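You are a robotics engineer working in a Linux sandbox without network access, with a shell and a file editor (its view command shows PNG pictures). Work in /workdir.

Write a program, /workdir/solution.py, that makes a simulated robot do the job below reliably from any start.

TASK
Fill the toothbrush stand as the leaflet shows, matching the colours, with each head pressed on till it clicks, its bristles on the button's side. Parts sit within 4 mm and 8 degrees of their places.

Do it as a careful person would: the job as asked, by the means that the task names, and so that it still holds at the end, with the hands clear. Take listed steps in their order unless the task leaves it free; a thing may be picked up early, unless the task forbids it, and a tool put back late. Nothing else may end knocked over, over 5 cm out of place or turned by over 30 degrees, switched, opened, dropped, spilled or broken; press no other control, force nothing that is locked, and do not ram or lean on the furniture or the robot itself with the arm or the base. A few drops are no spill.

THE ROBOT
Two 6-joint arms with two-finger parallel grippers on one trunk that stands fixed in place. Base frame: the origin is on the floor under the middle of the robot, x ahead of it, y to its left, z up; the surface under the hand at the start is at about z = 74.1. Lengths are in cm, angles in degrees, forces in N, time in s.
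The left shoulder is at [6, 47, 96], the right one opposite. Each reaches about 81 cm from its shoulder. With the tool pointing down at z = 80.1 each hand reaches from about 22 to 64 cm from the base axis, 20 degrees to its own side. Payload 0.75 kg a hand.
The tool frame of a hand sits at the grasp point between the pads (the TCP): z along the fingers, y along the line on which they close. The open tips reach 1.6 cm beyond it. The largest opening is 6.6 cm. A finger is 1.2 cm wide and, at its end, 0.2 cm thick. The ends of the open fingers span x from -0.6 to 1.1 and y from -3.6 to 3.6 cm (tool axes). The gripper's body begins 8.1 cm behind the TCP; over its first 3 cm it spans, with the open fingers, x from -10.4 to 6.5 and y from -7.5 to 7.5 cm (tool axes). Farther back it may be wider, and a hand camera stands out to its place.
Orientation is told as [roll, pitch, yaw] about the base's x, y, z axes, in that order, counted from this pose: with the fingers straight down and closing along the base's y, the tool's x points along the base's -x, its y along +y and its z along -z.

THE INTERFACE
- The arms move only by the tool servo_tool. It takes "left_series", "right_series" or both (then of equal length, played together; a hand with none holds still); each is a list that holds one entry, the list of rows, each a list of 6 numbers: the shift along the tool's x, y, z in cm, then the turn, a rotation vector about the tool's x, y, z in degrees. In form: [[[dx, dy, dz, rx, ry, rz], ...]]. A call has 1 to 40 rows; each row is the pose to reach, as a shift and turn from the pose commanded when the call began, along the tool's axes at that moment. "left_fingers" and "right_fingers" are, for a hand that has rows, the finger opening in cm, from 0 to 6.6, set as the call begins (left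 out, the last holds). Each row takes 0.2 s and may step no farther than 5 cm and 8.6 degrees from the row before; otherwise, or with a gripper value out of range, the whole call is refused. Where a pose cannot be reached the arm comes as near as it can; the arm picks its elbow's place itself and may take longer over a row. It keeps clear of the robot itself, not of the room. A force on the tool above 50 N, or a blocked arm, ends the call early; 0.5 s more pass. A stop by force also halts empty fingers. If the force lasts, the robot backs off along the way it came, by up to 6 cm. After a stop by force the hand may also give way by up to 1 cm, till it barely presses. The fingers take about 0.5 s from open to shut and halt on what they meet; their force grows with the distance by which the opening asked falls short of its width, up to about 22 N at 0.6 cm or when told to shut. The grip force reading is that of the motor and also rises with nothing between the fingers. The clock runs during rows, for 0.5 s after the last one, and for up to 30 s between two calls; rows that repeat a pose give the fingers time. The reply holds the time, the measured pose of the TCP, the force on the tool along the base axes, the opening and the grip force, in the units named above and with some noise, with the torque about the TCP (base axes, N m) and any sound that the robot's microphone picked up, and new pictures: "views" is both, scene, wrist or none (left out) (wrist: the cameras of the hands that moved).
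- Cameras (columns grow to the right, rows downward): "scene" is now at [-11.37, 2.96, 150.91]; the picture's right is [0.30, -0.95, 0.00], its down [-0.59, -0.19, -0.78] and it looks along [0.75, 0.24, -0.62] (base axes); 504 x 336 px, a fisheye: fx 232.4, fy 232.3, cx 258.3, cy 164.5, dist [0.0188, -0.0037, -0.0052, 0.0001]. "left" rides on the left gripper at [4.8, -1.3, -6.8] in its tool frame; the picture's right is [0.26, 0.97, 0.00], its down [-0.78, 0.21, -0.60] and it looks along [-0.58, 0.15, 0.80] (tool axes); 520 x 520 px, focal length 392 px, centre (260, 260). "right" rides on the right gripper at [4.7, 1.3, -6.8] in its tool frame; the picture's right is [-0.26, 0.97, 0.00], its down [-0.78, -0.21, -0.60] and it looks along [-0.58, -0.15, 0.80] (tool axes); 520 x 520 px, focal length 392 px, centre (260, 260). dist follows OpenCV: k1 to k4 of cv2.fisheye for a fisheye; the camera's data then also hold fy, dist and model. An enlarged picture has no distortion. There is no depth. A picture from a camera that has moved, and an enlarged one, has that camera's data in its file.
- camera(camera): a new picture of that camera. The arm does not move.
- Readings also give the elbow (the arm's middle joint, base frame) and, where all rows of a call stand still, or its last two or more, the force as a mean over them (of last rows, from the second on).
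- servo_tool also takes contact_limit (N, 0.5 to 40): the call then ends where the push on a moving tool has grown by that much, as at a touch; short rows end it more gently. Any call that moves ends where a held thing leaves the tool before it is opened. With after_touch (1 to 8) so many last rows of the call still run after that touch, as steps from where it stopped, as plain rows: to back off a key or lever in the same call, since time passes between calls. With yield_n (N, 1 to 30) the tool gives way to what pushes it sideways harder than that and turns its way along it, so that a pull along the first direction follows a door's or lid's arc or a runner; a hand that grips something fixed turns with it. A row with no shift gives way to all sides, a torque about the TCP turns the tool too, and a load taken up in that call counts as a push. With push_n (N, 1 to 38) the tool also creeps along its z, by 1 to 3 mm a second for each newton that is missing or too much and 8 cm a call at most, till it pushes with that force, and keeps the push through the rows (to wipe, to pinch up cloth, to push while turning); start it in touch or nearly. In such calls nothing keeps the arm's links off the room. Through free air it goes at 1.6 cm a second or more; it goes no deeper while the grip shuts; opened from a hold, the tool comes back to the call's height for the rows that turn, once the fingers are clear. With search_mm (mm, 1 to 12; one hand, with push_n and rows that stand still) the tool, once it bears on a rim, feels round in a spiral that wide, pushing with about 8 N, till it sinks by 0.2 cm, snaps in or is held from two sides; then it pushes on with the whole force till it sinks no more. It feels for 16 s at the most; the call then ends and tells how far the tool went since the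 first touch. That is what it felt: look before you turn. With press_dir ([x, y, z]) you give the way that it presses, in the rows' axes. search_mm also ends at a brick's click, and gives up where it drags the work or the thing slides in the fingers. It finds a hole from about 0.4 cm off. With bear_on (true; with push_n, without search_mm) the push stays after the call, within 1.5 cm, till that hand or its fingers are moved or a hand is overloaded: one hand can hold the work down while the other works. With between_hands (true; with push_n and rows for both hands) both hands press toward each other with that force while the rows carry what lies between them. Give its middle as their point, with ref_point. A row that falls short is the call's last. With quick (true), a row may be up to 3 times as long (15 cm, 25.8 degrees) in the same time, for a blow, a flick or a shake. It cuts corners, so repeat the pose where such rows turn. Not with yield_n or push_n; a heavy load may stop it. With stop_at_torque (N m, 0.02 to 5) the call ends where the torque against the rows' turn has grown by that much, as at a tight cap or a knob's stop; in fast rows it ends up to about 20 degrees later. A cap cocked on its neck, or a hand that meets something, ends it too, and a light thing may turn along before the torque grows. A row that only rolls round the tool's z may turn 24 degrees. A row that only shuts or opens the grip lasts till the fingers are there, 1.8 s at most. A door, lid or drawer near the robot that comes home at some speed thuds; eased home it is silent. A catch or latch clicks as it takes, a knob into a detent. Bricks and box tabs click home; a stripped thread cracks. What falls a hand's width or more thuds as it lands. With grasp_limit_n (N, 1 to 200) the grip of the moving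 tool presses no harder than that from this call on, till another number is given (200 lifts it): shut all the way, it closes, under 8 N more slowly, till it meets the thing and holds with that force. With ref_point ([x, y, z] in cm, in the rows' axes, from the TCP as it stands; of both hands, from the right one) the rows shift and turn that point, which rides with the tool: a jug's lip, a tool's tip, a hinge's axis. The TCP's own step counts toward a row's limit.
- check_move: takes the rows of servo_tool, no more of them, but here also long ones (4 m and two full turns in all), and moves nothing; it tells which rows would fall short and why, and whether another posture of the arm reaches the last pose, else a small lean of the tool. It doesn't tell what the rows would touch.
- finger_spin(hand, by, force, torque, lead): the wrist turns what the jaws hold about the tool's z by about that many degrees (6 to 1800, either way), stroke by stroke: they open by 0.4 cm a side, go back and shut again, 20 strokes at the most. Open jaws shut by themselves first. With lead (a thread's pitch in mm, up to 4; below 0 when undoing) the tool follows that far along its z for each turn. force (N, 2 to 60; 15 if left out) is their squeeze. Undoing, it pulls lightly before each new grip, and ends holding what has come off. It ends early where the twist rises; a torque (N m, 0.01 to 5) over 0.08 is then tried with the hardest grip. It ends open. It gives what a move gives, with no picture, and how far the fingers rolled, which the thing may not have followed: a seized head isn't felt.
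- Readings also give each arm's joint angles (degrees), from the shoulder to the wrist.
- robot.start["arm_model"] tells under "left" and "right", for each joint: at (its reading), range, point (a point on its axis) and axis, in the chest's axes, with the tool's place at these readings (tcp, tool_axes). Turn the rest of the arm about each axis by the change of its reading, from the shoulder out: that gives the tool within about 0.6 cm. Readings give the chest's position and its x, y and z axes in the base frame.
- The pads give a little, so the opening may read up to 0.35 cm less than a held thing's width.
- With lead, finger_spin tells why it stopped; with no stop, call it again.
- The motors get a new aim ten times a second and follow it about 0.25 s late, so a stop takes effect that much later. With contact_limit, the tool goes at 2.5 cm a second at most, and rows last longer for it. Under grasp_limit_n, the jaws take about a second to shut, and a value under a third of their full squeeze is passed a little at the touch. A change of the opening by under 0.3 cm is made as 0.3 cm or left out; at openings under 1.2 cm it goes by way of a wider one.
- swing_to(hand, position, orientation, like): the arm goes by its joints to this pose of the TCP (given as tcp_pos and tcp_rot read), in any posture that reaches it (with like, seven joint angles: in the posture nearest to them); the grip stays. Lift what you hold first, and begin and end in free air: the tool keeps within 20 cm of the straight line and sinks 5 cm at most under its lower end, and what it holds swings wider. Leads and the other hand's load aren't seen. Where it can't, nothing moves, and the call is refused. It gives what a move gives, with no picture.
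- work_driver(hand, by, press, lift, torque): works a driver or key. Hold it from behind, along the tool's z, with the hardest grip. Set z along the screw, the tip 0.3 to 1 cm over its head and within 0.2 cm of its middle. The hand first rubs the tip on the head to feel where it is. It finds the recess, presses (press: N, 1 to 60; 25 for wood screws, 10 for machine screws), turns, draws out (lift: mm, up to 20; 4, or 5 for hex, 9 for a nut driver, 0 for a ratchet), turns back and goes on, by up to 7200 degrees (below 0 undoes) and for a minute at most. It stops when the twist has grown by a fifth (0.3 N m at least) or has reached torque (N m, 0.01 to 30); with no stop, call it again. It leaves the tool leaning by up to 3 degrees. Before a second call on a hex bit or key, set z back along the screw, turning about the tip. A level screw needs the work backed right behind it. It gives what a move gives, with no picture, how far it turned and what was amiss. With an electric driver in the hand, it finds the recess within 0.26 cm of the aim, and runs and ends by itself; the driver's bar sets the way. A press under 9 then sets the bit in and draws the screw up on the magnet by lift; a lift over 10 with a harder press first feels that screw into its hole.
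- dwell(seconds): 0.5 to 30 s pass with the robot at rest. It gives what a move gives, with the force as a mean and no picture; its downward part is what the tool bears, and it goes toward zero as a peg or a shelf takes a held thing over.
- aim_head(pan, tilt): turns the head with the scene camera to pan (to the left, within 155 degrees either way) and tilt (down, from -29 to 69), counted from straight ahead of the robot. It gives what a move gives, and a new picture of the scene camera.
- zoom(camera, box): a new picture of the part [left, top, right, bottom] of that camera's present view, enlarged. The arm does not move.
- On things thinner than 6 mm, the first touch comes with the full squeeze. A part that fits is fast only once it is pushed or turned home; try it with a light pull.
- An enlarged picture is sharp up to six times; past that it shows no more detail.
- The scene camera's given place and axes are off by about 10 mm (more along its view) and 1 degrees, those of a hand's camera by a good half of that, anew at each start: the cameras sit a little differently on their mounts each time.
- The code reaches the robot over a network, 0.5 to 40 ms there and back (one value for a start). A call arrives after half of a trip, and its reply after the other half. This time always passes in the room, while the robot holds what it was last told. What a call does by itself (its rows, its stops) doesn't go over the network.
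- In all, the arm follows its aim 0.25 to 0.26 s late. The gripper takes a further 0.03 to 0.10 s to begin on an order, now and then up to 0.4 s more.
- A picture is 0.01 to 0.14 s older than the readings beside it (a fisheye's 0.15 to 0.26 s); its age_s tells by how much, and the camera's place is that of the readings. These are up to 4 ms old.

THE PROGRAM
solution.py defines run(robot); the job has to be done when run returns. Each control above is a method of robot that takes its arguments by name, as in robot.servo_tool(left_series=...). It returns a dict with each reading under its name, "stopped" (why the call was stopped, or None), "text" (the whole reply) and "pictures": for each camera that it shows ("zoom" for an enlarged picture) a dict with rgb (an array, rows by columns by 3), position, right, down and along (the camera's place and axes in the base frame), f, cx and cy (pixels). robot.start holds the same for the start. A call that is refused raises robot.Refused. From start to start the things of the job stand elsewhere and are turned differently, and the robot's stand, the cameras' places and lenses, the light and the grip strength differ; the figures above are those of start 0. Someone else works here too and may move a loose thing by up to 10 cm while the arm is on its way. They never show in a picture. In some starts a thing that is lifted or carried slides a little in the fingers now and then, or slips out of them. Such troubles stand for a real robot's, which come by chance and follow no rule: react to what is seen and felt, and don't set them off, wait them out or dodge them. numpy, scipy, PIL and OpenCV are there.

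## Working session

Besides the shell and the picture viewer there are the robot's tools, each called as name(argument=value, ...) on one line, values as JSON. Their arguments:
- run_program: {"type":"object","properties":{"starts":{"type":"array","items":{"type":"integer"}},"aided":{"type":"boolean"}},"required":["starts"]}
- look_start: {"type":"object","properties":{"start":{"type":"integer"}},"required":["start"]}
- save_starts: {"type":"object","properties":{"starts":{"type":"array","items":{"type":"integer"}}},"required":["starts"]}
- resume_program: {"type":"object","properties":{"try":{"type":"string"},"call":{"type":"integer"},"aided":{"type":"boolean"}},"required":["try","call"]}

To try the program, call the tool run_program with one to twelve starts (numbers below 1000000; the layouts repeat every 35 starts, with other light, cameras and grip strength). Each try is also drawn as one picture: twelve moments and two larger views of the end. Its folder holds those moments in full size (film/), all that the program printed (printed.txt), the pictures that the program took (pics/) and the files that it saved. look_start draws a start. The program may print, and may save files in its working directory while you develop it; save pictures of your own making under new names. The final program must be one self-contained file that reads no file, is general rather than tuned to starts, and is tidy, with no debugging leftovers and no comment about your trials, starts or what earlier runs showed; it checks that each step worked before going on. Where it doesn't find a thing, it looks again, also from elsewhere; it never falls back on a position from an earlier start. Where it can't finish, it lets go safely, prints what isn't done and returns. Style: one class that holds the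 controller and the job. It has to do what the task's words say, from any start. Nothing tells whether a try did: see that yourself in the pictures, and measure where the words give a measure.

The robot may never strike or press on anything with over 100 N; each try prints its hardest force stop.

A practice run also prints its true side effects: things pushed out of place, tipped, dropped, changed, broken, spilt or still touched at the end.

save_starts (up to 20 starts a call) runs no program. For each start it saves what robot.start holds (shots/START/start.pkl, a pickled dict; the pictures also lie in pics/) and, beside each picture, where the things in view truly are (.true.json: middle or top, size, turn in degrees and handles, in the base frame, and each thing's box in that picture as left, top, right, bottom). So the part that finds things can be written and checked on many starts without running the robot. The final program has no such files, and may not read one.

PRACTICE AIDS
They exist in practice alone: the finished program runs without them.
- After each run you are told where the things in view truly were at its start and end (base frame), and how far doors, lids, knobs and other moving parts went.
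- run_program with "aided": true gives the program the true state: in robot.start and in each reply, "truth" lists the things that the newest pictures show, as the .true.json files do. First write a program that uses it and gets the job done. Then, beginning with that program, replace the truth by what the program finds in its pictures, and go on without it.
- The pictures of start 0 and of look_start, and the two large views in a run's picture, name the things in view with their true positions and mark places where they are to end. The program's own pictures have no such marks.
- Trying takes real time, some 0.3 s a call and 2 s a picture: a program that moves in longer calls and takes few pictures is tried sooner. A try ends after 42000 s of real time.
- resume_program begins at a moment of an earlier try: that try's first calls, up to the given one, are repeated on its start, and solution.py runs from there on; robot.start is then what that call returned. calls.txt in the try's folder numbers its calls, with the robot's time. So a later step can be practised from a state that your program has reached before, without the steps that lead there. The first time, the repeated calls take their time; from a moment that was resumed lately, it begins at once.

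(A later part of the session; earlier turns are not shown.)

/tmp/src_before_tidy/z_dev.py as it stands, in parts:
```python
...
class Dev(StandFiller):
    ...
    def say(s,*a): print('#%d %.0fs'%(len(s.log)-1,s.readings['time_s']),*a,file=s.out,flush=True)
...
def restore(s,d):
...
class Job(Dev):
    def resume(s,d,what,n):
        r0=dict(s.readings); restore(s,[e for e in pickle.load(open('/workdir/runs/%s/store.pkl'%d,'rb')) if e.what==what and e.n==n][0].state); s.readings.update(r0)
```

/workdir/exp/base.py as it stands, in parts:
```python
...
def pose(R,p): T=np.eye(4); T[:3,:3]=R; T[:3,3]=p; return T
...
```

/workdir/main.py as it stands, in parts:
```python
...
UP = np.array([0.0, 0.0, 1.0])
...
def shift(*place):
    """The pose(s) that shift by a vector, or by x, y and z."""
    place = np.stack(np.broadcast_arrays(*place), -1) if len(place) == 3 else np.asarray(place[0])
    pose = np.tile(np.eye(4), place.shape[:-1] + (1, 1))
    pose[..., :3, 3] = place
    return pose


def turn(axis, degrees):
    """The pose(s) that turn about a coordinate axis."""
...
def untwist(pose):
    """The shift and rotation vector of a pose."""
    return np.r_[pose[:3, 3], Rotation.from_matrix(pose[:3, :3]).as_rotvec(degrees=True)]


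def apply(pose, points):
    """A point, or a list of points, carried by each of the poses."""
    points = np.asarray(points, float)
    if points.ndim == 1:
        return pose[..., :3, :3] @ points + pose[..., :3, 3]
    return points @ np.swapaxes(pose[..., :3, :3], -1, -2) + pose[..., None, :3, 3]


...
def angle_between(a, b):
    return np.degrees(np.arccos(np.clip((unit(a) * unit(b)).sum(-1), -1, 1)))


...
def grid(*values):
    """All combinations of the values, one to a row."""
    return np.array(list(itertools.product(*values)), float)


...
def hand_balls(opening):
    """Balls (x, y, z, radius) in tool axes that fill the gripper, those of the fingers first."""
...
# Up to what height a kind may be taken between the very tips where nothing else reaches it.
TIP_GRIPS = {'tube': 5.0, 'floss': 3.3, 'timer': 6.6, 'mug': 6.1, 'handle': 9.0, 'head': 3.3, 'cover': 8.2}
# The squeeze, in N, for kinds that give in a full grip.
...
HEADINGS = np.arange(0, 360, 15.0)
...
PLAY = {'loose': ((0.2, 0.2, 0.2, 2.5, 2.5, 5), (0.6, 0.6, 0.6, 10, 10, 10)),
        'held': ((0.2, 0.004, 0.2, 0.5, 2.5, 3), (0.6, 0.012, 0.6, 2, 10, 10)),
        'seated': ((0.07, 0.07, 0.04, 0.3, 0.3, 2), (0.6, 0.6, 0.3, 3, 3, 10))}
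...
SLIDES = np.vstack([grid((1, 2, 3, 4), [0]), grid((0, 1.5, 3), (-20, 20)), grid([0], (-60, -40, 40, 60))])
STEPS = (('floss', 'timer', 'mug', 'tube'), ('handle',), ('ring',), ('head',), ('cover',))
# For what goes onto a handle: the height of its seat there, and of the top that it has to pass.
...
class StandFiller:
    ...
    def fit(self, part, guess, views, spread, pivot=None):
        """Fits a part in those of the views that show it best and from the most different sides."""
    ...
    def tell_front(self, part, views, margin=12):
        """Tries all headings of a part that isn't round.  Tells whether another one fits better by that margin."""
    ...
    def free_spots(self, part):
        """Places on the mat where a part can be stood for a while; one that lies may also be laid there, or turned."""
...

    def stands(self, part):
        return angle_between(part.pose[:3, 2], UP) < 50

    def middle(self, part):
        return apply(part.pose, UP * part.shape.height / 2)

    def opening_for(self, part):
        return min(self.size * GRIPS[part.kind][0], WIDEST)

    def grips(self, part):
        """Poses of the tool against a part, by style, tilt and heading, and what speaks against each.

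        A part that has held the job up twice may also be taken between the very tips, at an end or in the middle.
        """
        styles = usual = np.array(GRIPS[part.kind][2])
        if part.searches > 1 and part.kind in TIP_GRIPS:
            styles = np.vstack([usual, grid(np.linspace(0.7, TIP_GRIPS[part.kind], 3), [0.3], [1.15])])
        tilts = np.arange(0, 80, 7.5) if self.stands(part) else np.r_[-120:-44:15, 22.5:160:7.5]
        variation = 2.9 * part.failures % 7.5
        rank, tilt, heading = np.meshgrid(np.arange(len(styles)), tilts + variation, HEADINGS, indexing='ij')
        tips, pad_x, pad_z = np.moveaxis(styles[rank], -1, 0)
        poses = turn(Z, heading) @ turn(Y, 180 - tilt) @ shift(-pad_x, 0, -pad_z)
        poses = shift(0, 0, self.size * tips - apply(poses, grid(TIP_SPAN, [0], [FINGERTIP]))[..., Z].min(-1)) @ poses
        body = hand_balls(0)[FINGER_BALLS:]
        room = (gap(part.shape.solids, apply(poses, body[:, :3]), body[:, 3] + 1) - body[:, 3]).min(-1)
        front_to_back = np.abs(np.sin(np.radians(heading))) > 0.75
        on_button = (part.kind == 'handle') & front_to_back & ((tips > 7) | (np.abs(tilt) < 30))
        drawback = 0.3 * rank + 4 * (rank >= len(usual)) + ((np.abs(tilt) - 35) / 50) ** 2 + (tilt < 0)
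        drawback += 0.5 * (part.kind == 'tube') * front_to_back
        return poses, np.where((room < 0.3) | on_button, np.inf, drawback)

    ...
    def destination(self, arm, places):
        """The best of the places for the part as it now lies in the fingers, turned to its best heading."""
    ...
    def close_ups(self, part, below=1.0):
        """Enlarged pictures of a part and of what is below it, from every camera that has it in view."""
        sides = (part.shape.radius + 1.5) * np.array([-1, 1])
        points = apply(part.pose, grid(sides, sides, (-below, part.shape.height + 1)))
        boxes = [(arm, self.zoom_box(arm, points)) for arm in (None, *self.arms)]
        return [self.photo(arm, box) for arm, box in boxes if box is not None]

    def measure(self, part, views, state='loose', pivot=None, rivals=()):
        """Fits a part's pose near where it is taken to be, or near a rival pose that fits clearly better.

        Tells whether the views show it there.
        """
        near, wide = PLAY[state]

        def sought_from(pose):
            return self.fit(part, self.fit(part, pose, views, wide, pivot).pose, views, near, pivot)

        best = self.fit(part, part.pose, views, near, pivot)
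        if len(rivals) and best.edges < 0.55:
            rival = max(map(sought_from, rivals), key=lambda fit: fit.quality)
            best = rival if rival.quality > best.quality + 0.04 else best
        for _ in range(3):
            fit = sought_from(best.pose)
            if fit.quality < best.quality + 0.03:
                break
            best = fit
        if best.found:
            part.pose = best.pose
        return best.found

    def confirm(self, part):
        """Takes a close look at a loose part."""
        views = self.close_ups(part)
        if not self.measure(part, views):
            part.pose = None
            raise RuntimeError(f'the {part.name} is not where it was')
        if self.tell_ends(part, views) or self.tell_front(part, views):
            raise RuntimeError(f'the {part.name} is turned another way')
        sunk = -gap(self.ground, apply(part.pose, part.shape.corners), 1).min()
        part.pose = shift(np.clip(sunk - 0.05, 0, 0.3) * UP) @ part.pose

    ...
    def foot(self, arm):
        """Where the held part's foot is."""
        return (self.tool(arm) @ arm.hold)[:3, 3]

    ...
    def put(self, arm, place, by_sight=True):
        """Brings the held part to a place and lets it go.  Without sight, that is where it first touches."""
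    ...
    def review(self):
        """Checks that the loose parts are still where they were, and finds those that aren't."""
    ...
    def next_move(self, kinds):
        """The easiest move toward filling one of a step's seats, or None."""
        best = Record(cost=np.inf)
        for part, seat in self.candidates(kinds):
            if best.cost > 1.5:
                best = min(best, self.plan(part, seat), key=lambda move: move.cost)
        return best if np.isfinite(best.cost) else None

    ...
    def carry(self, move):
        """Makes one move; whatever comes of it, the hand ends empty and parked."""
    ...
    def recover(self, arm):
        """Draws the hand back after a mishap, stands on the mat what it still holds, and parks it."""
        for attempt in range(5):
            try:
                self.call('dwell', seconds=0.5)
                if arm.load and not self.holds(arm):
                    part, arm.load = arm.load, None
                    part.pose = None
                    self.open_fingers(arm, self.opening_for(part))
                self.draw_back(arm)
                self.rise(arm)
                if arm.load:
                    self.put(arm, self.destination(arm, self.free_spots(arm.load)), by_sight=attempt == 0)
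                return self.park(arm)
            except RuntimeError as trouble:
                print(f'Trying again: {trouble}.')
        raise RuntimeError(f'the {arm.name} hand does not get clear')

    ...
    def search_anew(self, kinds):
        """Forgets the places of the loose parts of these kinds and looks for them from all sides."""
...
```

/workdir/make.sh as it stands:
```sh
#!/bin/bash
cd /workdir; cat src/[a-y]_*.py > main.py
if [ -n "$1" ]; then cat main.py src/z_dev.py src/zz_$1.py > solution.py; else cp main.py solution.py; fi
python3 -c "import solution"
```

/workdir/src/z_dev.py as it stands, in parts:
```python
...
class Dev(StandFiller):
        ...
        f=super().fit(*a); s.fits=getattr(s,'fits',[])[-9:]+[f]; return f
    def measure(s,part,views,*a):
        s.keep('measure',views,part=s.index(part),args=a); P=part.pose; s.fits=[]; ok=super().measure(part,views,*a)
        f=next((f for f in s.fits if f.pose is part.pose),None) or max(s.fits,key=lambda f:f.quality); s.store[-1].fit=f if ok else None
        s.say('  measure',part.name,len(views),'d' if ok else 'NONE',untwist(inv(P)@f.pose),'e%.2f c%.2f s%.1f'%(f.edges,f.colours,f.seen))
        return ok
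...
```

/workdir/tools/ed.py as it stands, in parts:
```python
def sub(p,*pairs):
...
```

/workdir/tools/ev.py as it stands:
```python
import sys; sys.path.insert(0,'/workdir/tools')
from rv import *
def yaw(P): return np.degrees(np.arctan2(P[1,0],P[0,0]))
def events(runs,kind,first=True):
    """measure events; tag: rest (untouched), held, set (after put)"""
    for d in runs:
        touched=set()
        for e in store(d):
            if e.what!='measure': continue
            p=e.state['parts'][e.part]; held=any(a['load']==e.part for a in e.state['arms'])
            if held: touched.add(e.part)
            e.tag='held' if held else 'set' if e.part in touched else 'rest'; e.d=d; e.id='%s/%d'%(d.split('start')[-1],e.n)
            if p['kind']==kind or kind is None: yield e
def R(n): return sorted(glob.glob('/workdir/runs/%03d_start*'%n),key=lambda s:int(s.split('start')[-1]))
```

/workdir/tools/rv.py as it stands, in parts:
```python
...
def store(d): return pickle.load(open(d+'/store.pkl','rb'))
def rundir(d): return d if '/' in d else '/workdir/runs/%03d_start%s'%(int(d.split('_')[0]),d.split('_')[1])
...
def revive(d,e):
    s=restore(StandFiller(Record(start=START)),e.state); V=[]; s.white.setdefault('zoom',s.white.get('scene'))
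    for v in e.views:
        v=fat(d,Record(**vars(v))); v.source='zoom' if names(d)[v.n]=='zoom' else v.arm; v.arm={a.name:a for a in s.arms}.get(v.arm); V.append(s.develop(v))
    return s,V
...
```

```bash
cd /workdir; export OMP_NUM_THREADS=1 OPENBLAS_NUM_THREADS=1; tail -14 runs/038_start630/dev.txt | cut -c1-170; cat tools/rv.py | head -60; cat tools/ed.py; sed -n 690,888p main.py
```

```text
#605 996s   measure pink ring 3 d [ 0.04 -0.04  0.07  0.16 -0.11 -0.24] e0.72 c0.99 s1.9
#605 996s  SITS pink ring True [ 0.04 -0.04  0.07  0.16 -0.11 -0.24]
#619 1008s CARRY blue ring left cost 6.5 grip h0.8 tilt 105 from [31.14 17.55 74.95] tilt 93.4 yaw -137
#624 1025s   measure blue ring 3 d [ 0.13 -0.02  0.06  0.92  7.32 -0.06] e0.33 c0.77 s2.0
#625 1028s     creep [-0.09  0.19 -0.05  0.09  0.17 -0.1 ] [-1.7, 1.4, 1.3]
#628 1028s   measure blue ring 3 d [ 0.21  0.01  0.01 -0.06 -0.06  0.25] e0.34 c0.76 s2.2
#629 1030s     creep [ 0.04 -0.07  0.03  0.05 -0.11  0.12] [-2.2, 2.1, 1.2]
#630 1032s   width 1.71 12 11.4
#631 1035s     lift [ 0.07 -0.17  1.96] [-0.3, 0.5, -3.3]
#632 1036s     lift [ 0.09 -0.37  3.07] [1.6, -2.6, -2.7]
#635 1036s   measure blue ring 3 d [ 0.09  0.1  -0.03 19.03 50.26 -8.06] e0.60 c0.98 s1.8
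#635 1036s TROUBLE RuntimeError: no place within reach for the blue ring
#647 1075s END ['the left hand does not get clear', 'the ring for hole 1 is not in its place', 'the head for hole 2 is not in its place', 'the head for hole 3 is not in i
#647 1075s cpu 177 real 1327
"""rv.py rundir n [n ...]: the views of the measurements at those calls with the fitted outline"""
import sys; sys.path.insert(0,'/workdir/tools')
from data import *
exec(open('/workdir/src/z_dev.py').read())
START=pickle.load(open('/workdir/shots/0/start.pkl','rb'))
@functools.lru_cache(3)
def store(d): return pickle.load(open(d+'/store.pkl','rb'))
def rundir(d): return d if '/' in d else '/workdir/runs/%03d_start%s'%(int(d.split('_')[0]),d.split('_')[1])
@functools.lru_cache(None)
def names(d): return [l[0] for l in pickle.load(open(d+'/log.pkl','rb'))]
def revive(d,e):
    s=restore(StandFiller(Record(start=START)),e.state); V=[]; s.white.setdefault('zoom',s.white.get('scene'))
    for v in e.views:
        v=fat(d,Record(**vars(v))); v.source='zoom' if names(d)[v.n]=='zoom' else v.arm; v.arm={a.name:a for a in s.arms}.get(v.arm); V.append(s.develop(v))
    return s,V
def pics(d,e,size=300,pad=1.5):
    s,V=revive(d,e); p=s.parts[e.part]; f=getattr(e,'fit',None); P=f.pose if f else p.pose; ims=[]
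    for v in V:
        pts=[(outline(q.shape,P if q is p else q.pose,v,s.screens+s.part_solids([q])).pixels,(0,255,0) if q is p else (255,0,0)) for q in s.parts if q.pose is not None and norm(q.pose[:2,3]-P[:2,3])<2]
        if v.arm and norm(v.pose[:3,3]-P[:3,3])<22:
            im=cv2.resize(v.rgb,(size,size),interpolation=cv2.INTER_AREA); k=size/v.rgb.shape[0]
            for u,c in pts:
                for q in (u+.5)*k: im[int(q[1]),int(q[0])]=c
            im=im[::-1,::-1].copy()
        else: im=crop(v,apply(P,grid((-2,2),(-2,2),(-1,p.shape.height+1))),size,pad,pts,'%d %s %s'%(e.n,p.name,'' if f else 'NONE')); im=im[::-1,::-1] if v.arm else im
        ims.append(im)
    return ims+[np.zeros((size,size,3),np.uint8)]*(-len(ims)%3)
if __name__=='__main__':
    ims=[]
    for a in sys.argv[1:]:
        if '_' in a: d=rundir(a)
        else: ims+=pics(d,[e for e in store(d) if e.n==int(a) and e.what=='measure'][0],260,1.15)
    sheet(ims,6)
def sub(p,*pairs):
    p='/workdir/src/'+[f for f in __import__('os').listdir('/workdir/src') if f.startswith(p+'_') or f==p+'.py'][0] if '/' not in p else p
    s=open(p).read()
    for a,b in zip(pairs[::2],pairs[1::2]):
        if isinstance(a,tuple):
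            assert s.count(a[0])==1,(p,a,s.count(a[0])); i=s.index(a[0]); j=s.index(a[1],i+1) if a[1] else len(s); s=s[:i]+b+s[j:]
        else:
            assert s.count(a)==1,(p,a,s.count(a)); s=s.replace(a,b)
    open(p,'w').write(s)

    def call(self, control, **arguments):
        """Calls a control of the robot, and notes its readings and whether something clicked."""
        try:
            reply = getattr(self.robot, control)(**arguments)
        except self.robot.Refused as refusal:
            raise RuntimeError(f'{control} was refused ({refusal})') from refusal
        self.readings.update(reply)
        sounds = ' '.join(line for line in reply['text'].splitlines() if line.startswith('heard'))
        self.clicked |= 'snap' in sounds or 'click' in sounds
        return reply

    def other(self, arm):
        return self.arms[arm is self.arms[0]]

    def read_pose(self, arm):
        """The tool's pose as the motors tell it."""
        roll, pitch, yaw = self.readings[f'{arm.name}_tcp_rot']
        place = shift(self.readings[f'{arm.name}_tcp_pos'])
        return place @ turn(Z, yaw) @ turn(Y, pitch) @ turn(X, roll) @ turn(Y, 180)

    def joints(self, arm):
        return np.delete(self.readings[f'{arm.name}_joint angles'], 2).astype(float)

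    def width(self, arm):
        return self.readings[f'{arm.name}_width']

    def told(self, arm, joints):
        """The pose that has to be commanded to get these joints."""
        return arm.shoulder @ links(arm.sign, joints)[2]

    def true(self, arm, joints):
        """The pose that the tool truly has at these joints."""
        return arm.base @ links(arm.sign, joints + arm.offsets)[2]

    def joints_for(self, arm, tool):
        """The joints at which the tool truly has this pose."""
        return solve_joints(arm.sign, inv(arm.base) @ tool) - arm.offsets

    def correction(self, arm, joints):
        """What turns a pose that the motors tell into the true one."""
        return self.true(arm, joints) @ inv(self.told(arm, joints))

    def tool(self, arm):
        """Where the tool truly is."""
        return self.correction(arm, self.joints(arm)) @ self.read_pose(arm)

    def aim(self, arm):
        """Where the tool was sent."""
        return self.true(arm, arm.target)

    def drive(self, arm, path, opening=None, **options):
        """Sends the arm through the postures, one to a row."""
        commands = []
        for joints in path:
            arm.lead, arm.target = np.clip(arm.lead + 5 * (joints - arm.target), *joint_lead(joints)), joints
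            commands.append(self.told(arm, joints + arm.lead))
        if opening is not None:
            options[f'{arm.name}_fingers'] = float(opening)
        for batch in np.array_split(commands, (len(commands) + 39) // 40):
            rows = [untwist(inv(arm.command) @ pose).tolist() for pose in batch]
            reply = self.call('servo_tool', **{f'{arm.name}_series': [rows]}, **options)
            arm.command = batch[-1]
            if reply['stopped'] or 'out of reach' in reply['text']:
                self.lose_track(arm)
                raise RuntimeError(f"the {arm.name} arm stopped early ({reply['stopped'] or 'out of reach'})")
        return reply

    def lose_track(self, arm):
        """Notes that the commanded pose, from which rows count, is only known to be near the one read."""
        arm.command, arm.target, arm.lead, arm.adrift = self.read_pose(arm), self.joints(arm), np.zeros(6), True

    def anchor(self, arm):
        """Makes the commanded pose known again.  Only in free air."""
        if arm.adrift:
            self.lose_track(arm)
            position, orientation, angles = (list(map(float, self.readings[f'{arm.name}_{key}']))
                                             for key in ('tcp_pos', 'tcp_rot', 'joint angles'))
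            self.call('swing_to', hand=arm.name, position=position, orientation=orientation, like=angles)
            arm.adrift = False

    def sweep(self, arm, stops, opening=None):
        """Goes by the joints through the stops."""
        path, here = [], arm.target
        for there in stops:
            tools = self.told(arm, np.linspace(here, there, 21))
            steps = np.array([untwist(inv(a) @ b) for a, b in zip(tools, tools[1:])])
            pace = max(norm(steps[:, :3], axis=1).max() / (3.2 if arm.load else 4.2),
                       norm(steps[:, 3:], axis=1).max() / 7.5, np.abs(there - here).max() / 200)
            path += [*(here + eased(20 * pace + 1) * (there - here)), there]
            here = there
        self.drive(arm, path, opening)

    def glide(self, arm, *stops, pace=0.9):
        """Sends the tool along straight lines through the poses, by pace cm a row at most."""
        path, here = [], self.aim(arm)
        for there in stops:
            step = untwist(inv(here) @ there)
            path += [here @ twist(part) for part in eased(max(norm(step[:3]) / pace, norm(step[3:]) / 4)) * step]
            here = there
        return self.drive(arm, self.joints_for(arm, np.array(path + [here])))

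    def creep(self, arm, goal, point=(0, 0, 0), pace=0.5):
        """Glides to a pose, making up for what a point that rides with the tool has so far fallen short."""
        miss = apply(self.aim(arm), point) - apply(self.tool(arm), point)
        return self.glide(arm, shift(miss) @ goal, pace=pace)

    def open_fingers(self, arm, opening):
        self.drive(arm, [arm.target] * 4, opening)

    def shut_fingers(self, arm, squeeze):
        self.drive(arm, [arm.target] * 8, 0, grasp_limit_n=squeeze)

    def arm_solids(self, arm, camera=True):
        upper, fore, _ = (arm.base @ link for link in links(arm.sign, self.joints(arm) + arm.offsets))
        tool = self.tool(arm)
        solids = placed(HAND_BODY + HAND_CAMERA * camera, tool) + placed(LIMB, fore) + placed(LIMB, upper)
        for side, finger in zip((-1, 1), FINGERS):
            solids += placed(finger, tool @ shift(0, side * self.width(arm) / 2, 0))
        return solids

    def part_solids(self, but=()):
        return [s for part in self.parts if part.pose is not None and not any(part is p for p in but)
                for s in placed(part.shape.solids, part.pose)]

    def obstacles(self, arm, but=()):
        return (TRUNK + self.screens + self.ground + self.pegs + self.unknown + self.arm_solids(self.other(arm))
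                + self.part_solids([arm.load, *but]))

    def clearance(self, arm, joints, balls, obstacles, limit):
        """The least room between the obstacles and the arm, with those balls on its tool, for each posture.

        The trunk counts once more where the motors take the tool to be, since the robot goes by that.
        """
        _, fore, tool = (arm.base @ link for link in links(arm.sign, joints + arm.offsets))
        centres = np.concatenate([apply(tool, balls[:, :3]), apply(fore, LIMB_BALLS[:, :3])], -2)
        radii = np.r_[balls[:, 3], LIMB_BALLS[:, 3]]
        to_trunk = gap(TRUNK, apply(self.told(arm, joints), balls[:, :3]), balls[:, 3] + limit) - balls[:, 3]
        return np.minimum((gap(obstacles, centres, radii + limit) - radii).min(-1), to_trunk.min(-1))

    def route(self, arm, goal, opening):
        """Stops that lead from the present joints to the goal, clear of everything."""
        obstacles, balls = self.obstacles(arm), np.vstack([hand_balls(w) for w in {opening, self.width(arm)}])
        if arm.load:
            held = arm.load.shape.balls
            balls = np.vstack([balls, np.c_[apply(arm.hold, held[:, :3]), held[:, 3]]])
        ends = np.array([self.joints(arm), goal])
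        tools = self.true(arm, ends)
        inward = unit((arm.base[:3, 3] - tools[:, :3, 3]) * (1, 1, 0))
        detours = np.vstack([self.joints_for(arm, shift(UP * up + inward * back) @ tools)
                             for up in (3, 6, 10, 15, 21, 28) for back in (0, 5, 12)])
        detours = np.vstack([detours, detours + self.random.normal(0, 6, detours.shape)])
        nodes = np.vstack([ends, detours[joint_room(detours) > 0]])
        end_room = self.clearance(arm, ends, balls, obstacles, 2.0) - 0.25

        def length(a, b):
            return norm((nodes[a] - nodes[b]) * (1.1, 1.1, 0.8, 0.35, 0.4, 0.25))

        def free(a, b):
            path = np.linspace(nodes[a], nodes[b], int(length(a, b)) + 3)
            from_ends = norm(self.true(arm, path)[:, None, :3, 3] - tools[:, :3, 3], axis=2)
            needed = np.minimum((end_room + 0.2 * np.maximum(from_ends - 3, 0)).min(1), 1.7)
            return (self.clearance(arm, path, balls, obstacles, 2.0) >= needed).all()

        queue, reached = [(0.0, 0.0, [0])], set()
        while queue:
            _, cost, path = heapq.heappop(queue)
            if path[-1] in reached or (len(path) > 1 and not free(*path[-2:])):
                continue
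            if path[-1] == 1:
                return nodes[path[1:]]
            reached.add(path[-1])
            for node in set(range(len(nodes))) - reached:
                so_far = cost + length(path[-1], node) + 8
                heapq.heappush(queue, (so_far + length(node, 1), so_far, path + [node]))
        raise RuntimeError(f'no clear way for the {arm.name} arm')

    def travel(self, arm, goal, opening=None):
        """Goes to a posture by a clear way."""
        self.anchor(arm)
        self.sweep(arm, self.route(arm, goal, self.width(arm) if opening is None else opening), opening)

    def rise(self, arm):
        """Goes straight up over everything that may stand on the table, as far as the arm can."""
        heights = np.arange(0, self.mat_top + 20 - self.aim(arm)[Z, 3], 1.5)
        path = self.joints_for(arm, shift(0, 0, heights) @ self.aim(arm))
        if len(path):
            room = self.clearance(arm, path, hand_balls(self.width(arm)), self.obstacles(arm), 1.0)
            steps = np.cumprod((joint_room(path) > 0) & (room > room[0] - 0.3)).sum()
            if steps > 1:
                self.glide(arm, self.true(arm, path[steps - 1]))

    def park(self, arm):
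        """Takes the hand to the side, from where its camera overlooks the stand."""
        if np.abs(self.joints(arm) - arm.rest).max() > 3:
            self.travel(arm, arm.rest)
        if not arm.load and self.width(arm) < WIDEST - 0.4:
            self.open_fingers(arm, WIDEST)
```

```bash
cd /workdir; export OMP_NUM_THREADS=1 OPENBLAS_NUM_THREADS=1; python3 tools/rv.py 38_630 624 628 635; grep -n "def sheet" -A6 tools/data.py; sed -n 1121,1138p main.py; sed -n 1160,1297p main.py
```

```text
32:def sheet(ims,cols,f='/tmp/a.png'):
33-    ims=list(ims)+[ims[0]*0]*(-len(ims)%cols); cv2.imwrite(f,np.vstack([np.hstack(ims[i:i+cols]) for i in range(0,len(ims),cols)])[...,::-1])
34-def prep(D):
35-    top=apply(D.stand,D.size*grid((-8.5,-10),range(-12,13),[-2.7])); D.white={}
36-    for a in (None,'left','right'):
37-        c=np.vstack([sample(blur(v.rgb,2),project(v,top))[in_frame(v,project(v,top),0)] for v in [D.scene]+D.cal if v.arm==a])+1; D.white[a]=np.float32(np.median(c/c.mean(1,keepdims=True),0)/MAT_COLOUR)
38-    D.views=[D.scene]+D.cal+D.sur

    def list_parts(self, views):
        """The parts in the leaflet's order; the dots on the stand's front give each brush its colour."""
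        tints, votes = ('blue', 'pink', 'green', 'yellow'), np.zeros((4, 4))
        for hole, view in itertools.product(range(4), views):
            across = HOLES[hole, Y] + np.linspace(-0.6, 0.6, 5)
            dot = self.on_stand(grid([STAND_X[0] - 0.05], across, np.linspace(-2, -0.7, 5)))
            rgb, shown = sample(view.colours, project(view, dot)), in_sight(view, dot, self.screens + view.robot, 2)
            votes[hole] += [likeness(rgb, tint) @ shown for tint in tints]
        order = max(itertools.permutations(range(4)), key=lambda order: votes[range(4), order].sum())
        wanted = [(kind, None, 4 + n) for n, kind in enumerate(('tube', 'floss', 'timer', 'mug'))]
        wanted += [(kind, tints[order[hole]], hole) for kind in ('handle', 'ring') for hole in range(4)]
        wanted += [(kind, None, None) for kind in ('head', 'cover') for _ in range(4)]
        self.parts = [Record(kind=kind, tint=tint, hole=hole, name=f'{tint} {kind}' if tint else kind,
                             shape=make_shape(kind, tint, self.size), pose=None, place=LOOSE, done=False,
                             failures=0, searches=0, ends_sure=0.0)
                      for kind, tint, hole in wanted]

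    def colour_map(self, colour, views):
        """A function that gives, for a height, how well the views agree on that colour over the table."""
        known, layers, maps = [p for p in self.parts if p.pose is not None], [], {}
        for view in views:
            small = view.colours[::2, ::2]
            lattice = np.stack(np.meshgrid(*(np.arange(5, n, 10) for n in view.rgb.shape[1::-1])), -1)
            floor = at_height(view, lattice.reshape(-1, 2), self.mat_top + 8)
            free = ~hidden(view.robot, view.pose[:3, 3], floor, 0.1).reshape(lattice.shape[:2])
            free = cv2.resize(free.astype(np.float32), small.shape[1::-1])
            for part in known:
                pixels = project(view, apply(part.pose, part.shape.corners * (1.12, 1.12, 1)))
                if np.abs(pixels).max() < 5000:
                    cv2.fillConvexPoly(free, cv2.convexHull((pixels / 2).round().astype(np.int32)), 0)
            layers.append(np.dstack([likeness(small, colour) * free, free]) * (1 if view.arm else 2))

        def at(height):
            height = round(height / CELL) * CELL
            if height not in maps:
                total, cells = 0, np.array([[CELL, 0, AREA[0, X]], [0, CELL, AREA[0, Y]], [0, 0, height], [0, 0, 1]])
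                counts = np.round((AREA[1] - AREA[0]) / CELL).astype(int)
                index = np.dstack([*np.indices(counts), np.ones(counts)])
                for view, layer in zip(views, layers):
                    pixels = project(view, index @ cells[:3].T).astype(np.float32) / 2
                    total = total + cv2.remap(layer, pixels.clip(-9, 9999), None, cv2.INTER_LINEAR)
                maps[height] = total[..., 0] / (total[..., 1] + 1)
            return maps[height]
        return at

    def guesses(self, part, views):
        """Resting poses of a part that put its telltale colour where the views show that colour, best first."""
        colour, marks, radius = TELLTALES[part.kind]
        level, found = self.colour_map(part.tint if colour == 'tint' else colour, views), []
        marks, soft = self.size * np.insert(np.array(marks, float), Y, 0, axis=1), 0.55 * radius / CELL
        taken, floors = self.screens + self.part_solids([part]), (self.table_top, self.mat_top, self.stand[Z, 3])
        for rest, floor in itertools.product(ways_to_rest(part.shape), floors):
            score, favour = 0, 1.2 if rest[Z, Z] > 0.9 else 1
            for x, y, z in apply(rest, marks):
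                layer, to_foot = level(floor + z), np.c_[np.eye(2), [-y / CELL, -x / CELL]]
                score = score + cv2.warpAffine(layer, to_foot, layer.shape[::-1]) ** 0.5
            score = (score / len(marks)) ** 2
            score = blur(score, soft) - 0.5 * blur(score, 3 * soft)
            peaks = (score > max(0.03, 0.4 * score.max())) & (score == cv2.dilate(score, np.ones((7, 7))))
            for cell in np.argwhere(peaks):
                found.append((score[tuple(cell)] * favour, shift(*(AREA[0] + CELL * cell), floor) @ rest, floor))
        poses = []
        for _, pose, floor in sorted(found, key=lambda entry: -entry[0])[:300]:
            axis = apply(pose, np.outer((0.2, 0.5, 0.8), UP * part.shape.height))
            borne = floor < self.stand[Z, 3] or gap(self.screens[:1], axis[1:2] * (1, 1, 0) + floor * UP, 1)[0] < 0.5
            if borne and gap(taken, axis, 3).min() > 0.4 * min(part.shape.radius, part.shape.height / 3):
                poses.append(pose)
        return poses

    def detect(self, part, views):
        """The best fit of a part anywhere on the table, or in the seat that it was being brought to, or None."""
        poses, best, tried = self.guesses(part, views), None, []
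        if part.place.hole is not None:
            poses.insert(0, part.place.pose)
        middle = UP * part.shape.height / 2
        for pose in poses:
            if any(norm(apply(pose, middle) - apply(old, middle)) < 1.3 and norm(untwist(inv(old) @ pose)[3:]) < 35
                   for old in tried):
                continue
            tried.append(pose)
            lean = 25 if part.kind == 'ring' else 9
            fit = self.fit(part, pose, views, (0.4, 0.4, 0.5, lean, lean, 15))
            if best is None or fit.quality > best.quality:
                best = fit
            if len(tried) >= (4 if best.quality > 0.48 else 14 if best.quality > 0.37 else 30):
                break
        return best if best and best.quality > 0.04 else None

    def detect_missing(self, views):
        """Looks for every part whose place isn't known."""
        missing = sorted((p for p in self.parts if p.pose is None), key=lambda p: list(TELLTALES).index(p.kind))
        for part in missing:
            if self.seated(part.place.hole, part.kind):
                part.place = LOOSE
            fit = self.detect(part, views)
            part.pose = fit.pose if fit else None
        for part in missing:
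            if part.pose is not None:
                self.tell_front(part, views, 0)
                fit = self.fit(part, part.pose, views, (0.15, 0.15, 0.15, 3, 3, 5))
                part.pose, part.ends_sure = fit.pose, 0.0
                self.tell_ends(part, views)
                if not fit.found:
                    part.pose = None
                elif part.place.hole is not None:
                    self.note_seat(part)

    def askew(self, part, off):
        """By how much a part is turned against its place, so far as that matters for its kind."""
        return norm(untwist(off)[3:]) if part.kind in KEYED else angle_between(off[:3, 2], UP)

    def sits_right(self, part):
        off = inv(part.place.pose) @ part.pose
        return norm(off[:3, 3]) < 0.35 and self.askew(part, off) < 6.5

    def note_seat(self, part):
        """Notes whether a part has got into the seat that it was brought to.  A head counts only once it is pressed."""
        if self.sits_right(part) and part.kind != 'head':
            part.hole, part.done = part.place.hole, True
        elif norm(part.pose[:3, 3] - part.place.pose[:3, 3]) > part.place.depth + 0.5:
            part.place = LOOSE

    def same_heading(self, part, pose):
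        """Whether a part that isn't round would look much the same with the heading of that pose."""
        period = KEYED[part.kind]
        return abs((bearing((inv(part.pose) @ pose)[:3, X]) + period / 2) % period - period / 2) < 6

    def tell_front(self, part, views, margin=12):
        """Tries all headings of a part that isn't round.  Tells whether another one fits better by that margin."""
        play = 0.01 if part.kind == 'handle' else 0.15
        fits = [self.fit(part, part.pose @ turn(Z, heading), views, (play, play, play, 10 * play, 10 * play, 8))
                for heading in np.arange(0, KEYED.get(part.kind, 0), 22.5)]
        alike = [fit for fit in fits if fit is fits[0] or self.same_heading(part, fit.pose)]
        best = max(fits, key=lambda fit: fit.evidence, default=None)
        if best is None or best.evidence <= max(fit.evidence for fit in alike) + margin:
            return False
        part.pose = best.pose
        return True

    def foot_evidence(self, part, pose, views):
        """What speaks for a cover's cuff, or a timer's reddish sand, being at the foot of this pose."""
        if part.kind == 'cover':
            return self.fit(part, pose, views, (0.3, 0.3, 0.3, 3, 3, 5)).quality
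        bulbs, blockers = apply(pose, np.outer((2.1, 5.9), self.size * UP)), self.screens + self.part_solids([part])
        return sum(np.log(sample(blur(view.colours, 2), project(view, bulbs))[0] + 10) @ (1, -0.55, -0.45)
                   for view in views if in_sight(view, bulbs, blockers + view.robot, 3, 0.2).all())

    def tell_ends(self, part, views):
        """Weighs up which way round a cover or timer lies.  Tells whether its pose had to be turned over."""
        if part.kind not in ('cover', 'timer') or self.stands(part):
            return False
        turned = part.pose @ shift(part.shape.height * UP) @ turn(X, 180)
        sure = part.ends_sure + self.foot_evidence(part, part.pose, views) - self.foot_evidence(part, turned, views)
        part.pose, part.ends_sure = turned if sure < 0 else part.pose, abs(sure)
        return sure < 0
```

View /tmp/a.png

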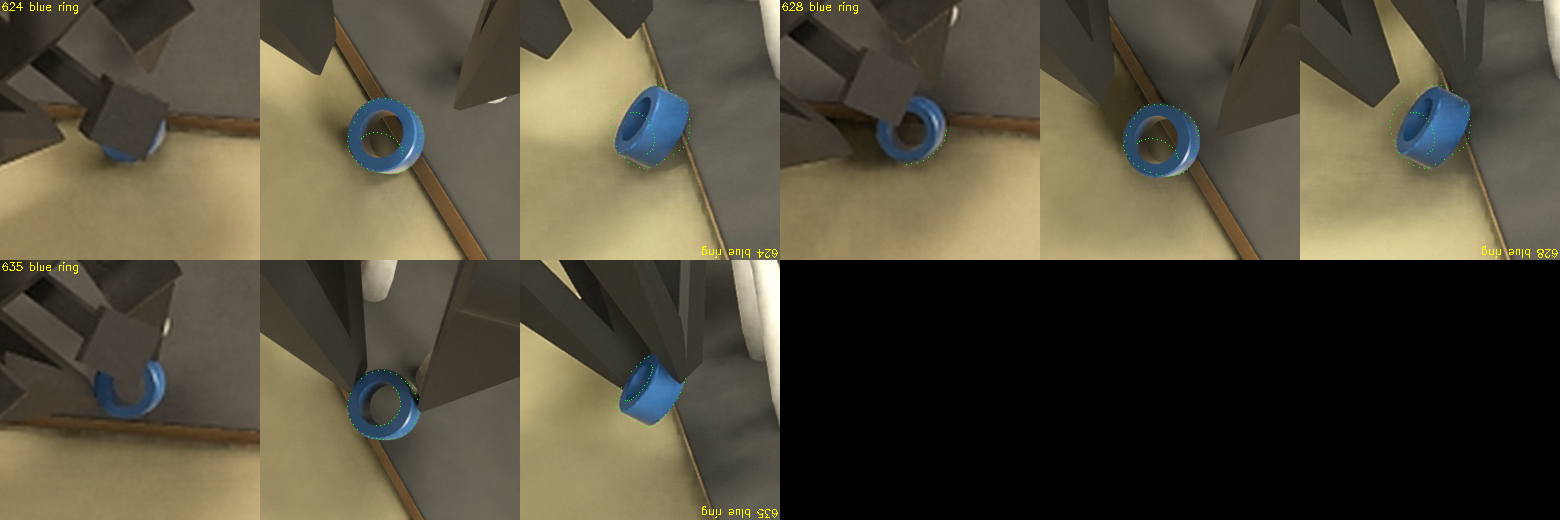

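```bash
cd /workdir; export OMP_NUM_THREADS=1 OPENBLAS_NUM_THREADS=1; ls src; for k in "def ways_to_rest" "^TIP_GRIPS" "def tell_ends" "def grips" "def free_spots" "def measure" "def confirm" "def recover"; do grep -l "$k" src/[a-y]_*; done; python3 - <<'E'
import sys; sys.path.insert(0,'tools')
from ev import *
d=rundir('38_630'); e=[e for e in store(d) if e.n==635 and e.what=='measure'][0]
print('tilt of fitted ring in fingers',angle_between(e.fit.pose[:3,2],UP))
s,_=revive(d,e); print(s.mat, s.mat_top-s.table_top, apply(inv(s.stand),[31.1,17.5,75])/s.size)
E=[e for e in events(R(29)+R(30)+R(31),'ring') if e.tag=='rest' and e.fit is not None]
v=np.array([(e.fit.edges,angle_between(e.fit.pose[:3,2],UP)) for e in E]); print(len(v),np.sort(v[:,0])[:14],np.percentile(v[:,0],[10,50]),np.sort(v[:,1])[-14:])
E
```

```text
a_geometry.py
b_shapes.py
c_vision.py
d_motion.py
e_look.py
f_find.py
g_plan.py
h_handle.py
i_job.py
z_dev.py
zz_full.py
zz_press.py
zz_res.py
zz_stuck.py
src/b_shapes.py
src/b_shapes.py
src/f_find.py
src/g_plan.py
src/g_plan.py
src/h_handle.py
src/h_handle.py
src/i_job.py
tilt of fitted ring in fingers 145.218973875941
[[-13.4 -35.2]
 [  6.9  35.1]] 0.8081875582581972 [-14.49  15.67  -2.58]
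290 [0.36 0.37 0.38 0.39 0.39 0.44 0.44 0.46 0.47 0.48 0.48 0.48 0.49 0.49] [0.53 0.65] [63.81 64.7  89.33 89.63 89.76 89.79 89.9  89.95 90.01 90.15 90.23 90.29 91.22 92.26]
```

```bash
cd /workdir; export OMP_NUM_THREADS=1 OPENBLAS_NUM_THREADS=1; rm -rf exp/src_037; cp -r src exp/src_037; grep -c "LEANS" src/b_shapes.py; python3 - <<'E'
import sys; sys.path.insert(0,'tools')
from ed import sub
sub('b',"""STEPS = (('floss',""","""# Ways in which a ring may lie flat, lean on something or stand on its edge.
LEANS = np.concatenate([[np.eye(4)], turn(Z, HEADINGS[::4]) @ turn(Y, 45), turn(Z, HEADINGS[:12:3]) @ turn(Y, 90)])
STEPS = (('floss',""",
"""'handle': 9.0, 'head': 3.3, 'cover': 8.2}""","""'handle': 9.0, 'ring': 0.4, 'head': 3.3, 'cover': 8.2}""")
sub('f',"""    def tell_ends(self, part, views):""","""    def turned_over(self, part):
        return part.pose @ shift(part.shape.height * UP) @ turn(X, 180)

    def tell_ends(self, part, views):""",
"""        turned = part.pose @ shift(part.shape.height * UP) @ turn(X, 180)
""","""        turned = self.turned_over(part)
""",
"""        return sure < 0
""","""        return sure < 0

    def tell_lean(self, part, views):
        \"\"\"Tries all ways in which a ring may lean, since from afar they look much alike.\"\"\"
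        if part.kind == 'ring':
            self.measure(part, views, rivals=shift(self.middle(part)) @ LEANS @ shift(0, 0, -part.shape.height / 2))
""")
sub('h',"""        Tells whether the views show it there.
""","""        Tells whether the views show it there.  A ring's ends are alike, so its lower one counts as its foot.
""",
"""            part.pose = best.pose
        return best.found""","""            part.pose = best.pose
            if part.kind == 'ring' and part.pose[Z, Z] < -0.3:
                part.pose = self.turned_over(part)
        return best.found""",
"""        views = self.close_ups(part)
        if not self.measure(part, views):
            part.pose = None
            raise RuntimeError(f'the {part.name} is not where it was')
        if self.tell_ends(part, views) or self.tell_front(part, views):
""","""        views, before = self.close_ups(part), part.pose
        self.tell_lean(part, views)
        if not self.measure(part, views):
            part.pose = None
            raise RuntimeError(f'the {part.name} is not where it was')
        swung = norm(untwist(inv(before) @ part.pose)[3:]) > 30
        if self.tell_ends(part, views) or self.tell_front(part, views) or swung:
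""")
sub('g',"""    def stands(self, part):""","""    def spots_as_held(self, arm):
        \"\"\"Places on the mat for the held part as it now leans, no lower than the fingers allow.\"\"\"
        part, tool, balls = arm.load, self.tool(arm), hand_balls(self.opening_for(arm.load))
        part.pose = tool @ arm.hold
        lowest = min(apply(part.pose, part.shape.corners)[:, Z].min(),
                     (apply(tool, balls[:, :3])[:, Z] - balls[:, 3]).min() - 0.3)
        leaning = turn(Z, HEADINGS[::3]) @ shift(*-self.middle(part)[:2], -lowest) @ part.pose
        spots = [shift(*spot.pose[:2, 3], self.mat_top) for spot in self.free_spots(part)[:8]]
        return [Record(pose=pose, depth=0.0, hole=None, left=np.where(HEADINGS == 0, 0.3 * rank, np.inf))
                for rank, spot in enumerate(spots) for pose in spot @ leaning]

    def stands(self, part):""",
"""grid(np.linspace(0.7, TIP_GRIPS[part.kind], 3), [0.3], [1.15])])""","""grid(np.linspace(min(0.7, highest), highest, 3), [0.3], [1.15])])""",
"""and part.kind in TIP_GRIPS:
""",""":
            highest = TIP_GRIPS[part.kind]
""","part.searches > 1 :","part.searches > 1:")
sub('i',"""                    self.put(arm, self.destination(arm, self.free_spots(arm.load)), by_sight=attempt == 0)
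""","""                    spots = self.free_spots(arm.load) if attempt < 2 else self.spots_as_held(arm)
                    self.put(arm, self.destination(arm, spots), by_sight=attempt == 0)
""","stands on the mat what it still holds","sets on the mat what it still holds")
sub('z_dev',"def measure(s,part,views,*a):","def measure(s,part,views,*a,**k):","super().measure(part,views,*a)","super().measure(part,views,*a,**k)")
E
./make.sh; awk 'length>120' main.py; grep -n "mat_top" main.py | head; cat > tools/leans.py <<'E'
import sys,time; sys.path.insert(0,'/workdir/tools')
from ev import *
from multiprocessing import Pool
def one(d):
    out=[]
    for e in events([d],'ring'):
        if e.tag!='rest' or e.fit is None: continue
        s,V=revive(d,e); p=s.parts[e.part]; t=time.time(); P=p.pose; s.tell_lean(p,V); ok=s.measure(p,V); f=s.fit(p,p.pose,V,PLAY['loose'][0])
        a=angle_between(p.pose[:3,2],e.fit.pose[:3,2]); sw=norm(untwist(inv(P)@p.pose)[3:])
        out.append(('%s confirm tilt %.0f->%.0f e %.2f->%.2f swung %.0f %s %.1fs'%(e.id,angle_between(e.fit.pose[:3,2],UP),angle_between(p.pose[:3,2],UP),e.fit.edges,f.edges,sw,ok,time.time()-t)) if a>8 or sw>25 or not ok else None)
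    S=store(d); i=[i for i,e in enumerate(S) if e.what=='detect'][0]; s,V=revive(d,S[i]); restore(s,S[i+1].state)
    for p in s.parts:
        if p.kind=='ring' and p.pose is not None:
            P=p.pose; t=time.time(); s.tell_lean(p,V); a=angle_between(P[:3,2],p.pose[:3,2])
            out.append('%s detect %s tilt %.0f->%.0f %.1fs'%(d[-3:],p.name,angle_between(P[:3,2],UP),angle_between(p.pose[:3,2],UP),time.time()-t) if a>12 else None)
    return out
with Pool(4) as P: o=sum(P.map(one,R(29)+R(30)+R(31)+R(38),1),[])
print(len(o)); print('\n'.join(x for x in o if x))
E
nproc; timeout 560 python3 tools/leans.py
```

```text
0
679:        self.mat = self.mat_top = self.table_top = None
876:        heights = np.arange(0, self.mat_top + 20 - self.aim(arm)[Z, 3], 1.5)
1066:        self.mat_top = self.stand[Z, 3] - self.size * STAND_HEIGHT
1067:        self.table_top = self.mat_top - self.size * MAT_THICKNESS
1168:            floor = at_height(view, lattice.reshape(-1, 2), self.mat_top + 8)
1195:        taken, floors = self.screens + self.part_solids([part]), (self.table_top, self.mat_top, self.stand[Z, 3])
1353:        spots = [shift(*spot.pose[:2, 3], self.mat_top) for spot in self.free_spots(part)[:8]]
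1
446
490/610 confirm tilt 65->41 e 0.36->0.75 swung 33 True 1.5s
490/614 confirm tilt 64->42 e 0.39->0.73 swung 31 True 1.2s
490 detect blue ring tilt 66->43 3.2s
630/624 confirm tilt 101->40 e 0.33->0.75 swung 145 True 1.0s
630/628 confirm tilt 101->40 e 0.34->0.75 swung 147 True 1.2s
630 detect blue ring tilt 93->41 1.5s
```

```bash
cd /workdir; export OMP_NUM_THREADS=1 OPENBLAS_NUM_THREADS=1; python3 - <<'E'
import sys; sys.path.insert(0,'tools')
from ed import sub
if 'self.tell_lean(part, views)' not in open('src/f_find.py').read():
    sub('f',"""                self.tell_front(part, views, 0)
""","""                self.tell_front(part, views, 0)
                self.tell_lean(part, views)
""")
E
cat > src/zz_res.py <<'E'
    MODE=open('/workdir/exp/mode').read().strip()
    def work(s):
        s.resume('038_start630','carry',619); ring=[p for p in s.parts if p.name=='blue ring'][0]
        if s.MODE=='search': ring.pose=None; s.review()
        if s.MODE in('flip','asheld'): s.tell_lean=lambda *a:None
        if s.MODE=='asheld': s.turned_over=lambda p:p.pose
        for n in range(5):
            if ring.done: break
            m=s.next_move(('ring',))
            if m is None: s.say('TROU no move'); s.search_anew(('ring',)); continue
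            if s.MODE=='asheld' and n==0:
                old=s.spots_as_held
                def f(arm): vars(s).pop('tell_lean',0); vars(s).pop('turned_over',0); return old(arm)
                s.spots_as_held=f
            s.carry(m)
            for k in('tell_lean','turned_over','spots_as_held'): vars(s).pop(k,0)
        print(''.join(l[:130].rstrip()+'\n' for l in open('dev.txt') if any(k in l for k in('CARRY','SITS','TROU',' put','detect'))))
    def state(s): return {k:v for k,v in super().state().items() if not callable(v)}
E
echo search > exp/mode; ./make.sh res; python3 - <<'E'
import sys; sys.path.insert(0,'tools')
from ev import *
v=[(norm(untwist(inv(e.state['parts'][e.part]['pose'])@e.fit.pose)[3:]),e.id,e.state['parts'][e.part]['name']) for e in events(R(29)+R(30)+R(31),None) if e.tag=='rest' and e.fit is not None]
print(len(v),sorted(v)[-5:])
E
```

```text
1455 [(np.float64(4.475983177939928), '498/1121', 'cover'), (np.float64(4.7077760457524125), '522/132', 'mug'), (np.float64(5.407287196212489), '523/1355', 'cover'), (np.float64(7.5231926432591685), '524/133', 'mug'), (np.float64(22.13389179797739), '511/808', 'head')]
```

resume_program(try="038_start630", call=619)

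```text
start 630: the program ran to its end; ended at 1118 s after 70 calls; force stops 0; side effects: none; picture: runs/039_start630/film.png
truly, at the start (base frame, cm): blue toothbrush handle middle [44.9, -21.7, 82.4], turned -96.0 degrees; brush head cover middle [35.4, 33.7, 79.8], turned 146.0 degrees; pink toothbrush handle middle [48.6, 16.0, 82.4], turned -96.0 degrees; pink marker ring middle [34.8, -16.2, 75.4], turned 46.0 degrees; brush head cover middle [55.3, -22.9, 78.9], turned -6.0 degrees; green toothbrush handle middle [45.4, -16.6, 82.4], turned -96.0 degrees; green marker ring middle [30.9, 7.7, 75.4], turned 138.0 degrees; brush head cover middle [59.1, 22.6, 78.9], turned -144.0 degrees; yellow toothbrush handle middle [49.2, 21.1, 82.4], turned -96.0 degrees; yellow marker ring middle [32.9, 11.9, 75.4], turned -63.0 degrees; brush head cover middle [24.4, -13.4, 78.9], turned -162.0 degrees; mint toothpaste tube middle [33.8, 39.2, 80.5], turned -11.0 degrees; dental floss dispenser middle [27.4, -33.7, 77.4], turned 51.0 degrees; sand timer middle [59.4, 36.9, 78.1], turned 92.0 degrees; tooth mug middle [40.2, -37.6, 78.3], turned -32.0 degrees; new brush head middle [34.9, 17.4, 78.4], turned -96.0 degrees
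truly, at the end (base frame, cm): blue toothbrush handle middle [41.7, 10.0, 82.9], turned -97.0 degrees; blue marker ring middle [41.7, 10.0, 88.0], turned 79.0 degrees; brush head cover middle [35.5, 33.7, 79.8], turned 146.0 degrees; pink toothbrush handle middle [41.0, 3.5, 82.9], turned -95.0 degrees; pink marker ring middle [41.1, 3.5, 88.0], turned -63.0 degrees; brush head cover middle [55.3, -22.9, 78.9], turned -6.0 degrees; green toothbrush handle middle [40.5, -2.9, 82.9], turned -98.0 degrees; green marker ring middle [40.5, -2.9, 88.0], turned 116.0 degrees; brush head cover middle [59.1, 22.6, 78.9], turned -144.0 degrees; yellow toothbrush handle middle [39.7, -9.3, 82.9], turned -96.0 degrees; yellow marker ring middle [39.7, -9.2, 88.0], turned -69.0 degrees; brush head cover middle [24.4, -13.4, 78.9], turned -162.0 degrees; mint toothpaste tube middle [47.7, 9.3, 81.9], turned 84.0 degrees; dental floss dispenser middle [47.0, 3.0, 77.9], turned -12.0 degrees; sand timer middle [46.4, -3.6, 79.5], turned 46.0 degrees; tooth mug middle [45.7, -9.8, 79.2], turned -85.0 degrees
#21 1044s detect 7 views: blue ring [31.76 17.71 74.6 ] tilt 38.9 yaw -180
#21 1044s CARRY blue ring left cost 2.2 grip h2.1 tilt 38 from [31.76 17.71 74.6 ] tilt 38.9 yaw -180
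#36 1068s  put 0 [42.13 10.36 87.47] tilt 0.0 yaw -36
#57 1107s  SITS blue ring True [ 0.02 -0.04  0.02 -0.29  0.04 -0.08]
```

```bash
cd /workdir; echo flip > exp/mode
```

```text
(no output)
```

resume_program(try="038_start630", call=619)

```text
start 630: the program ran to its end; ended at 1092 s after 51 calls; force stops 0; side effects: none; picture: runs/040_start630/film.png
truly, at the start (base frame, cm): blue toothbrush handle middle [44.9, -21.7, 82.4], turned -96.0 degrees; brush head cover middle [35.4, 33.7, 79.8], turned 146.0 degrees; pink toothbrush handle middle [48.6, 16.0, 82.4], turned -96.0 degrees; pink marker ring middle [34.8, -16.2, 75.4], turned 46.0 degrees; brush head cover middle [55.3, -22.9, 78.9], turned -6.0 degrees; green toothbrush handle middle [45.4, -16.6, 82.4], turned -96.0 degrees; green marker ring middle [30.9, 7.7, 75.4], turned 138.0 degrees; brush head cover middle [59.1, 22.6, 78.9], turned -144.0 degrees; yellow toothbrush handle middle [49.2, 21.1, 82.4], turned -96.0 degrees; yellow marker ring middle [32.9, 11.9, 75.4], turned -63.0 degrees; brush head cover middle [24.4, -13.4, 78.9], turned -162.0 degrees; mint toothpaste tube middle [33.8, 39.2, 80.5], turned -11.0 degrees; dental floss dispenser middle [27.4, -33.7, 77.4], turned 51.0 degrees; sand timer middle [59.4, 36.9, 78.1], turned 92.0 degrees; tooth mug middle [40.2, -37.6, 78.3], turned -32.0 degrees; new brush head middle [34.9, 17.4, 78.4], turned -96.0 degrees
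truly, at the end (base frame, cm): blue toothbrush handle middle [41.7, 10.0, 82.9], turned -96.0 degrees; blue marker ring middle [41.7, 10.0, 88.0], turned 149.0 degrees; brush head cover middle [35.5, 33.7, 79.8], turned 146.0 degrees; pink toothbrush handle middle [41.0, 3.5, 82.9], turned -95.0 degrees; pink marker ring middle [41.1, 3.5, 88.0], turned -63.0 degrees; brush head cover middle [55.3, -22.9, 78.9], turned -6.0 degrees; green toothbrush handle middle [40.5, -2.9, 82.9], turned -98.0 degrees; green marker ring middle [40.5, -2.9, 88.0], turned 116.0 degrees; brush head cover middle [59.1, 22.6, 78.9], turned -144.0 degrees; yellow toothbrush handle middle [39.7, -9.3, 82.9], turned -96.0 degrees; yellow marker ring middle [39.7, -9.2, 88.0], turned -69.0 degrees; brush head cover middle [24.4, -13.4, 78.9], turned -162.0 degrees; mint toothpaste tube middle [47.7, 9.3, 81.9], turned 84.0 degrees; dental floss dispenser middle [47.0, 3.0, 77.9], turned -12.0 degrees; sand timer middle [46.4, -3.6, 79.5], turned 46.0 degrees; tooth mug middle [45.7, -9.8, 79.2], turned -85.0 degrees
#0 1010s CARRY blue ring left cost 6.5 grip h0.8 tilt 105 from [31.14 17.55 74.95] tilt 93.4 yaw -137
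#16 1036s  put 0 [42.13 10.36 87.47] tilt 0.0 yaw 69
#38 1081s  SITS blue ring True [-0.03 -0.04 -0.   -0.42  0.31 -0.03]
```

```bash
cd /workdir; echo asheld > exp/mode
```

```text
(no output)
```

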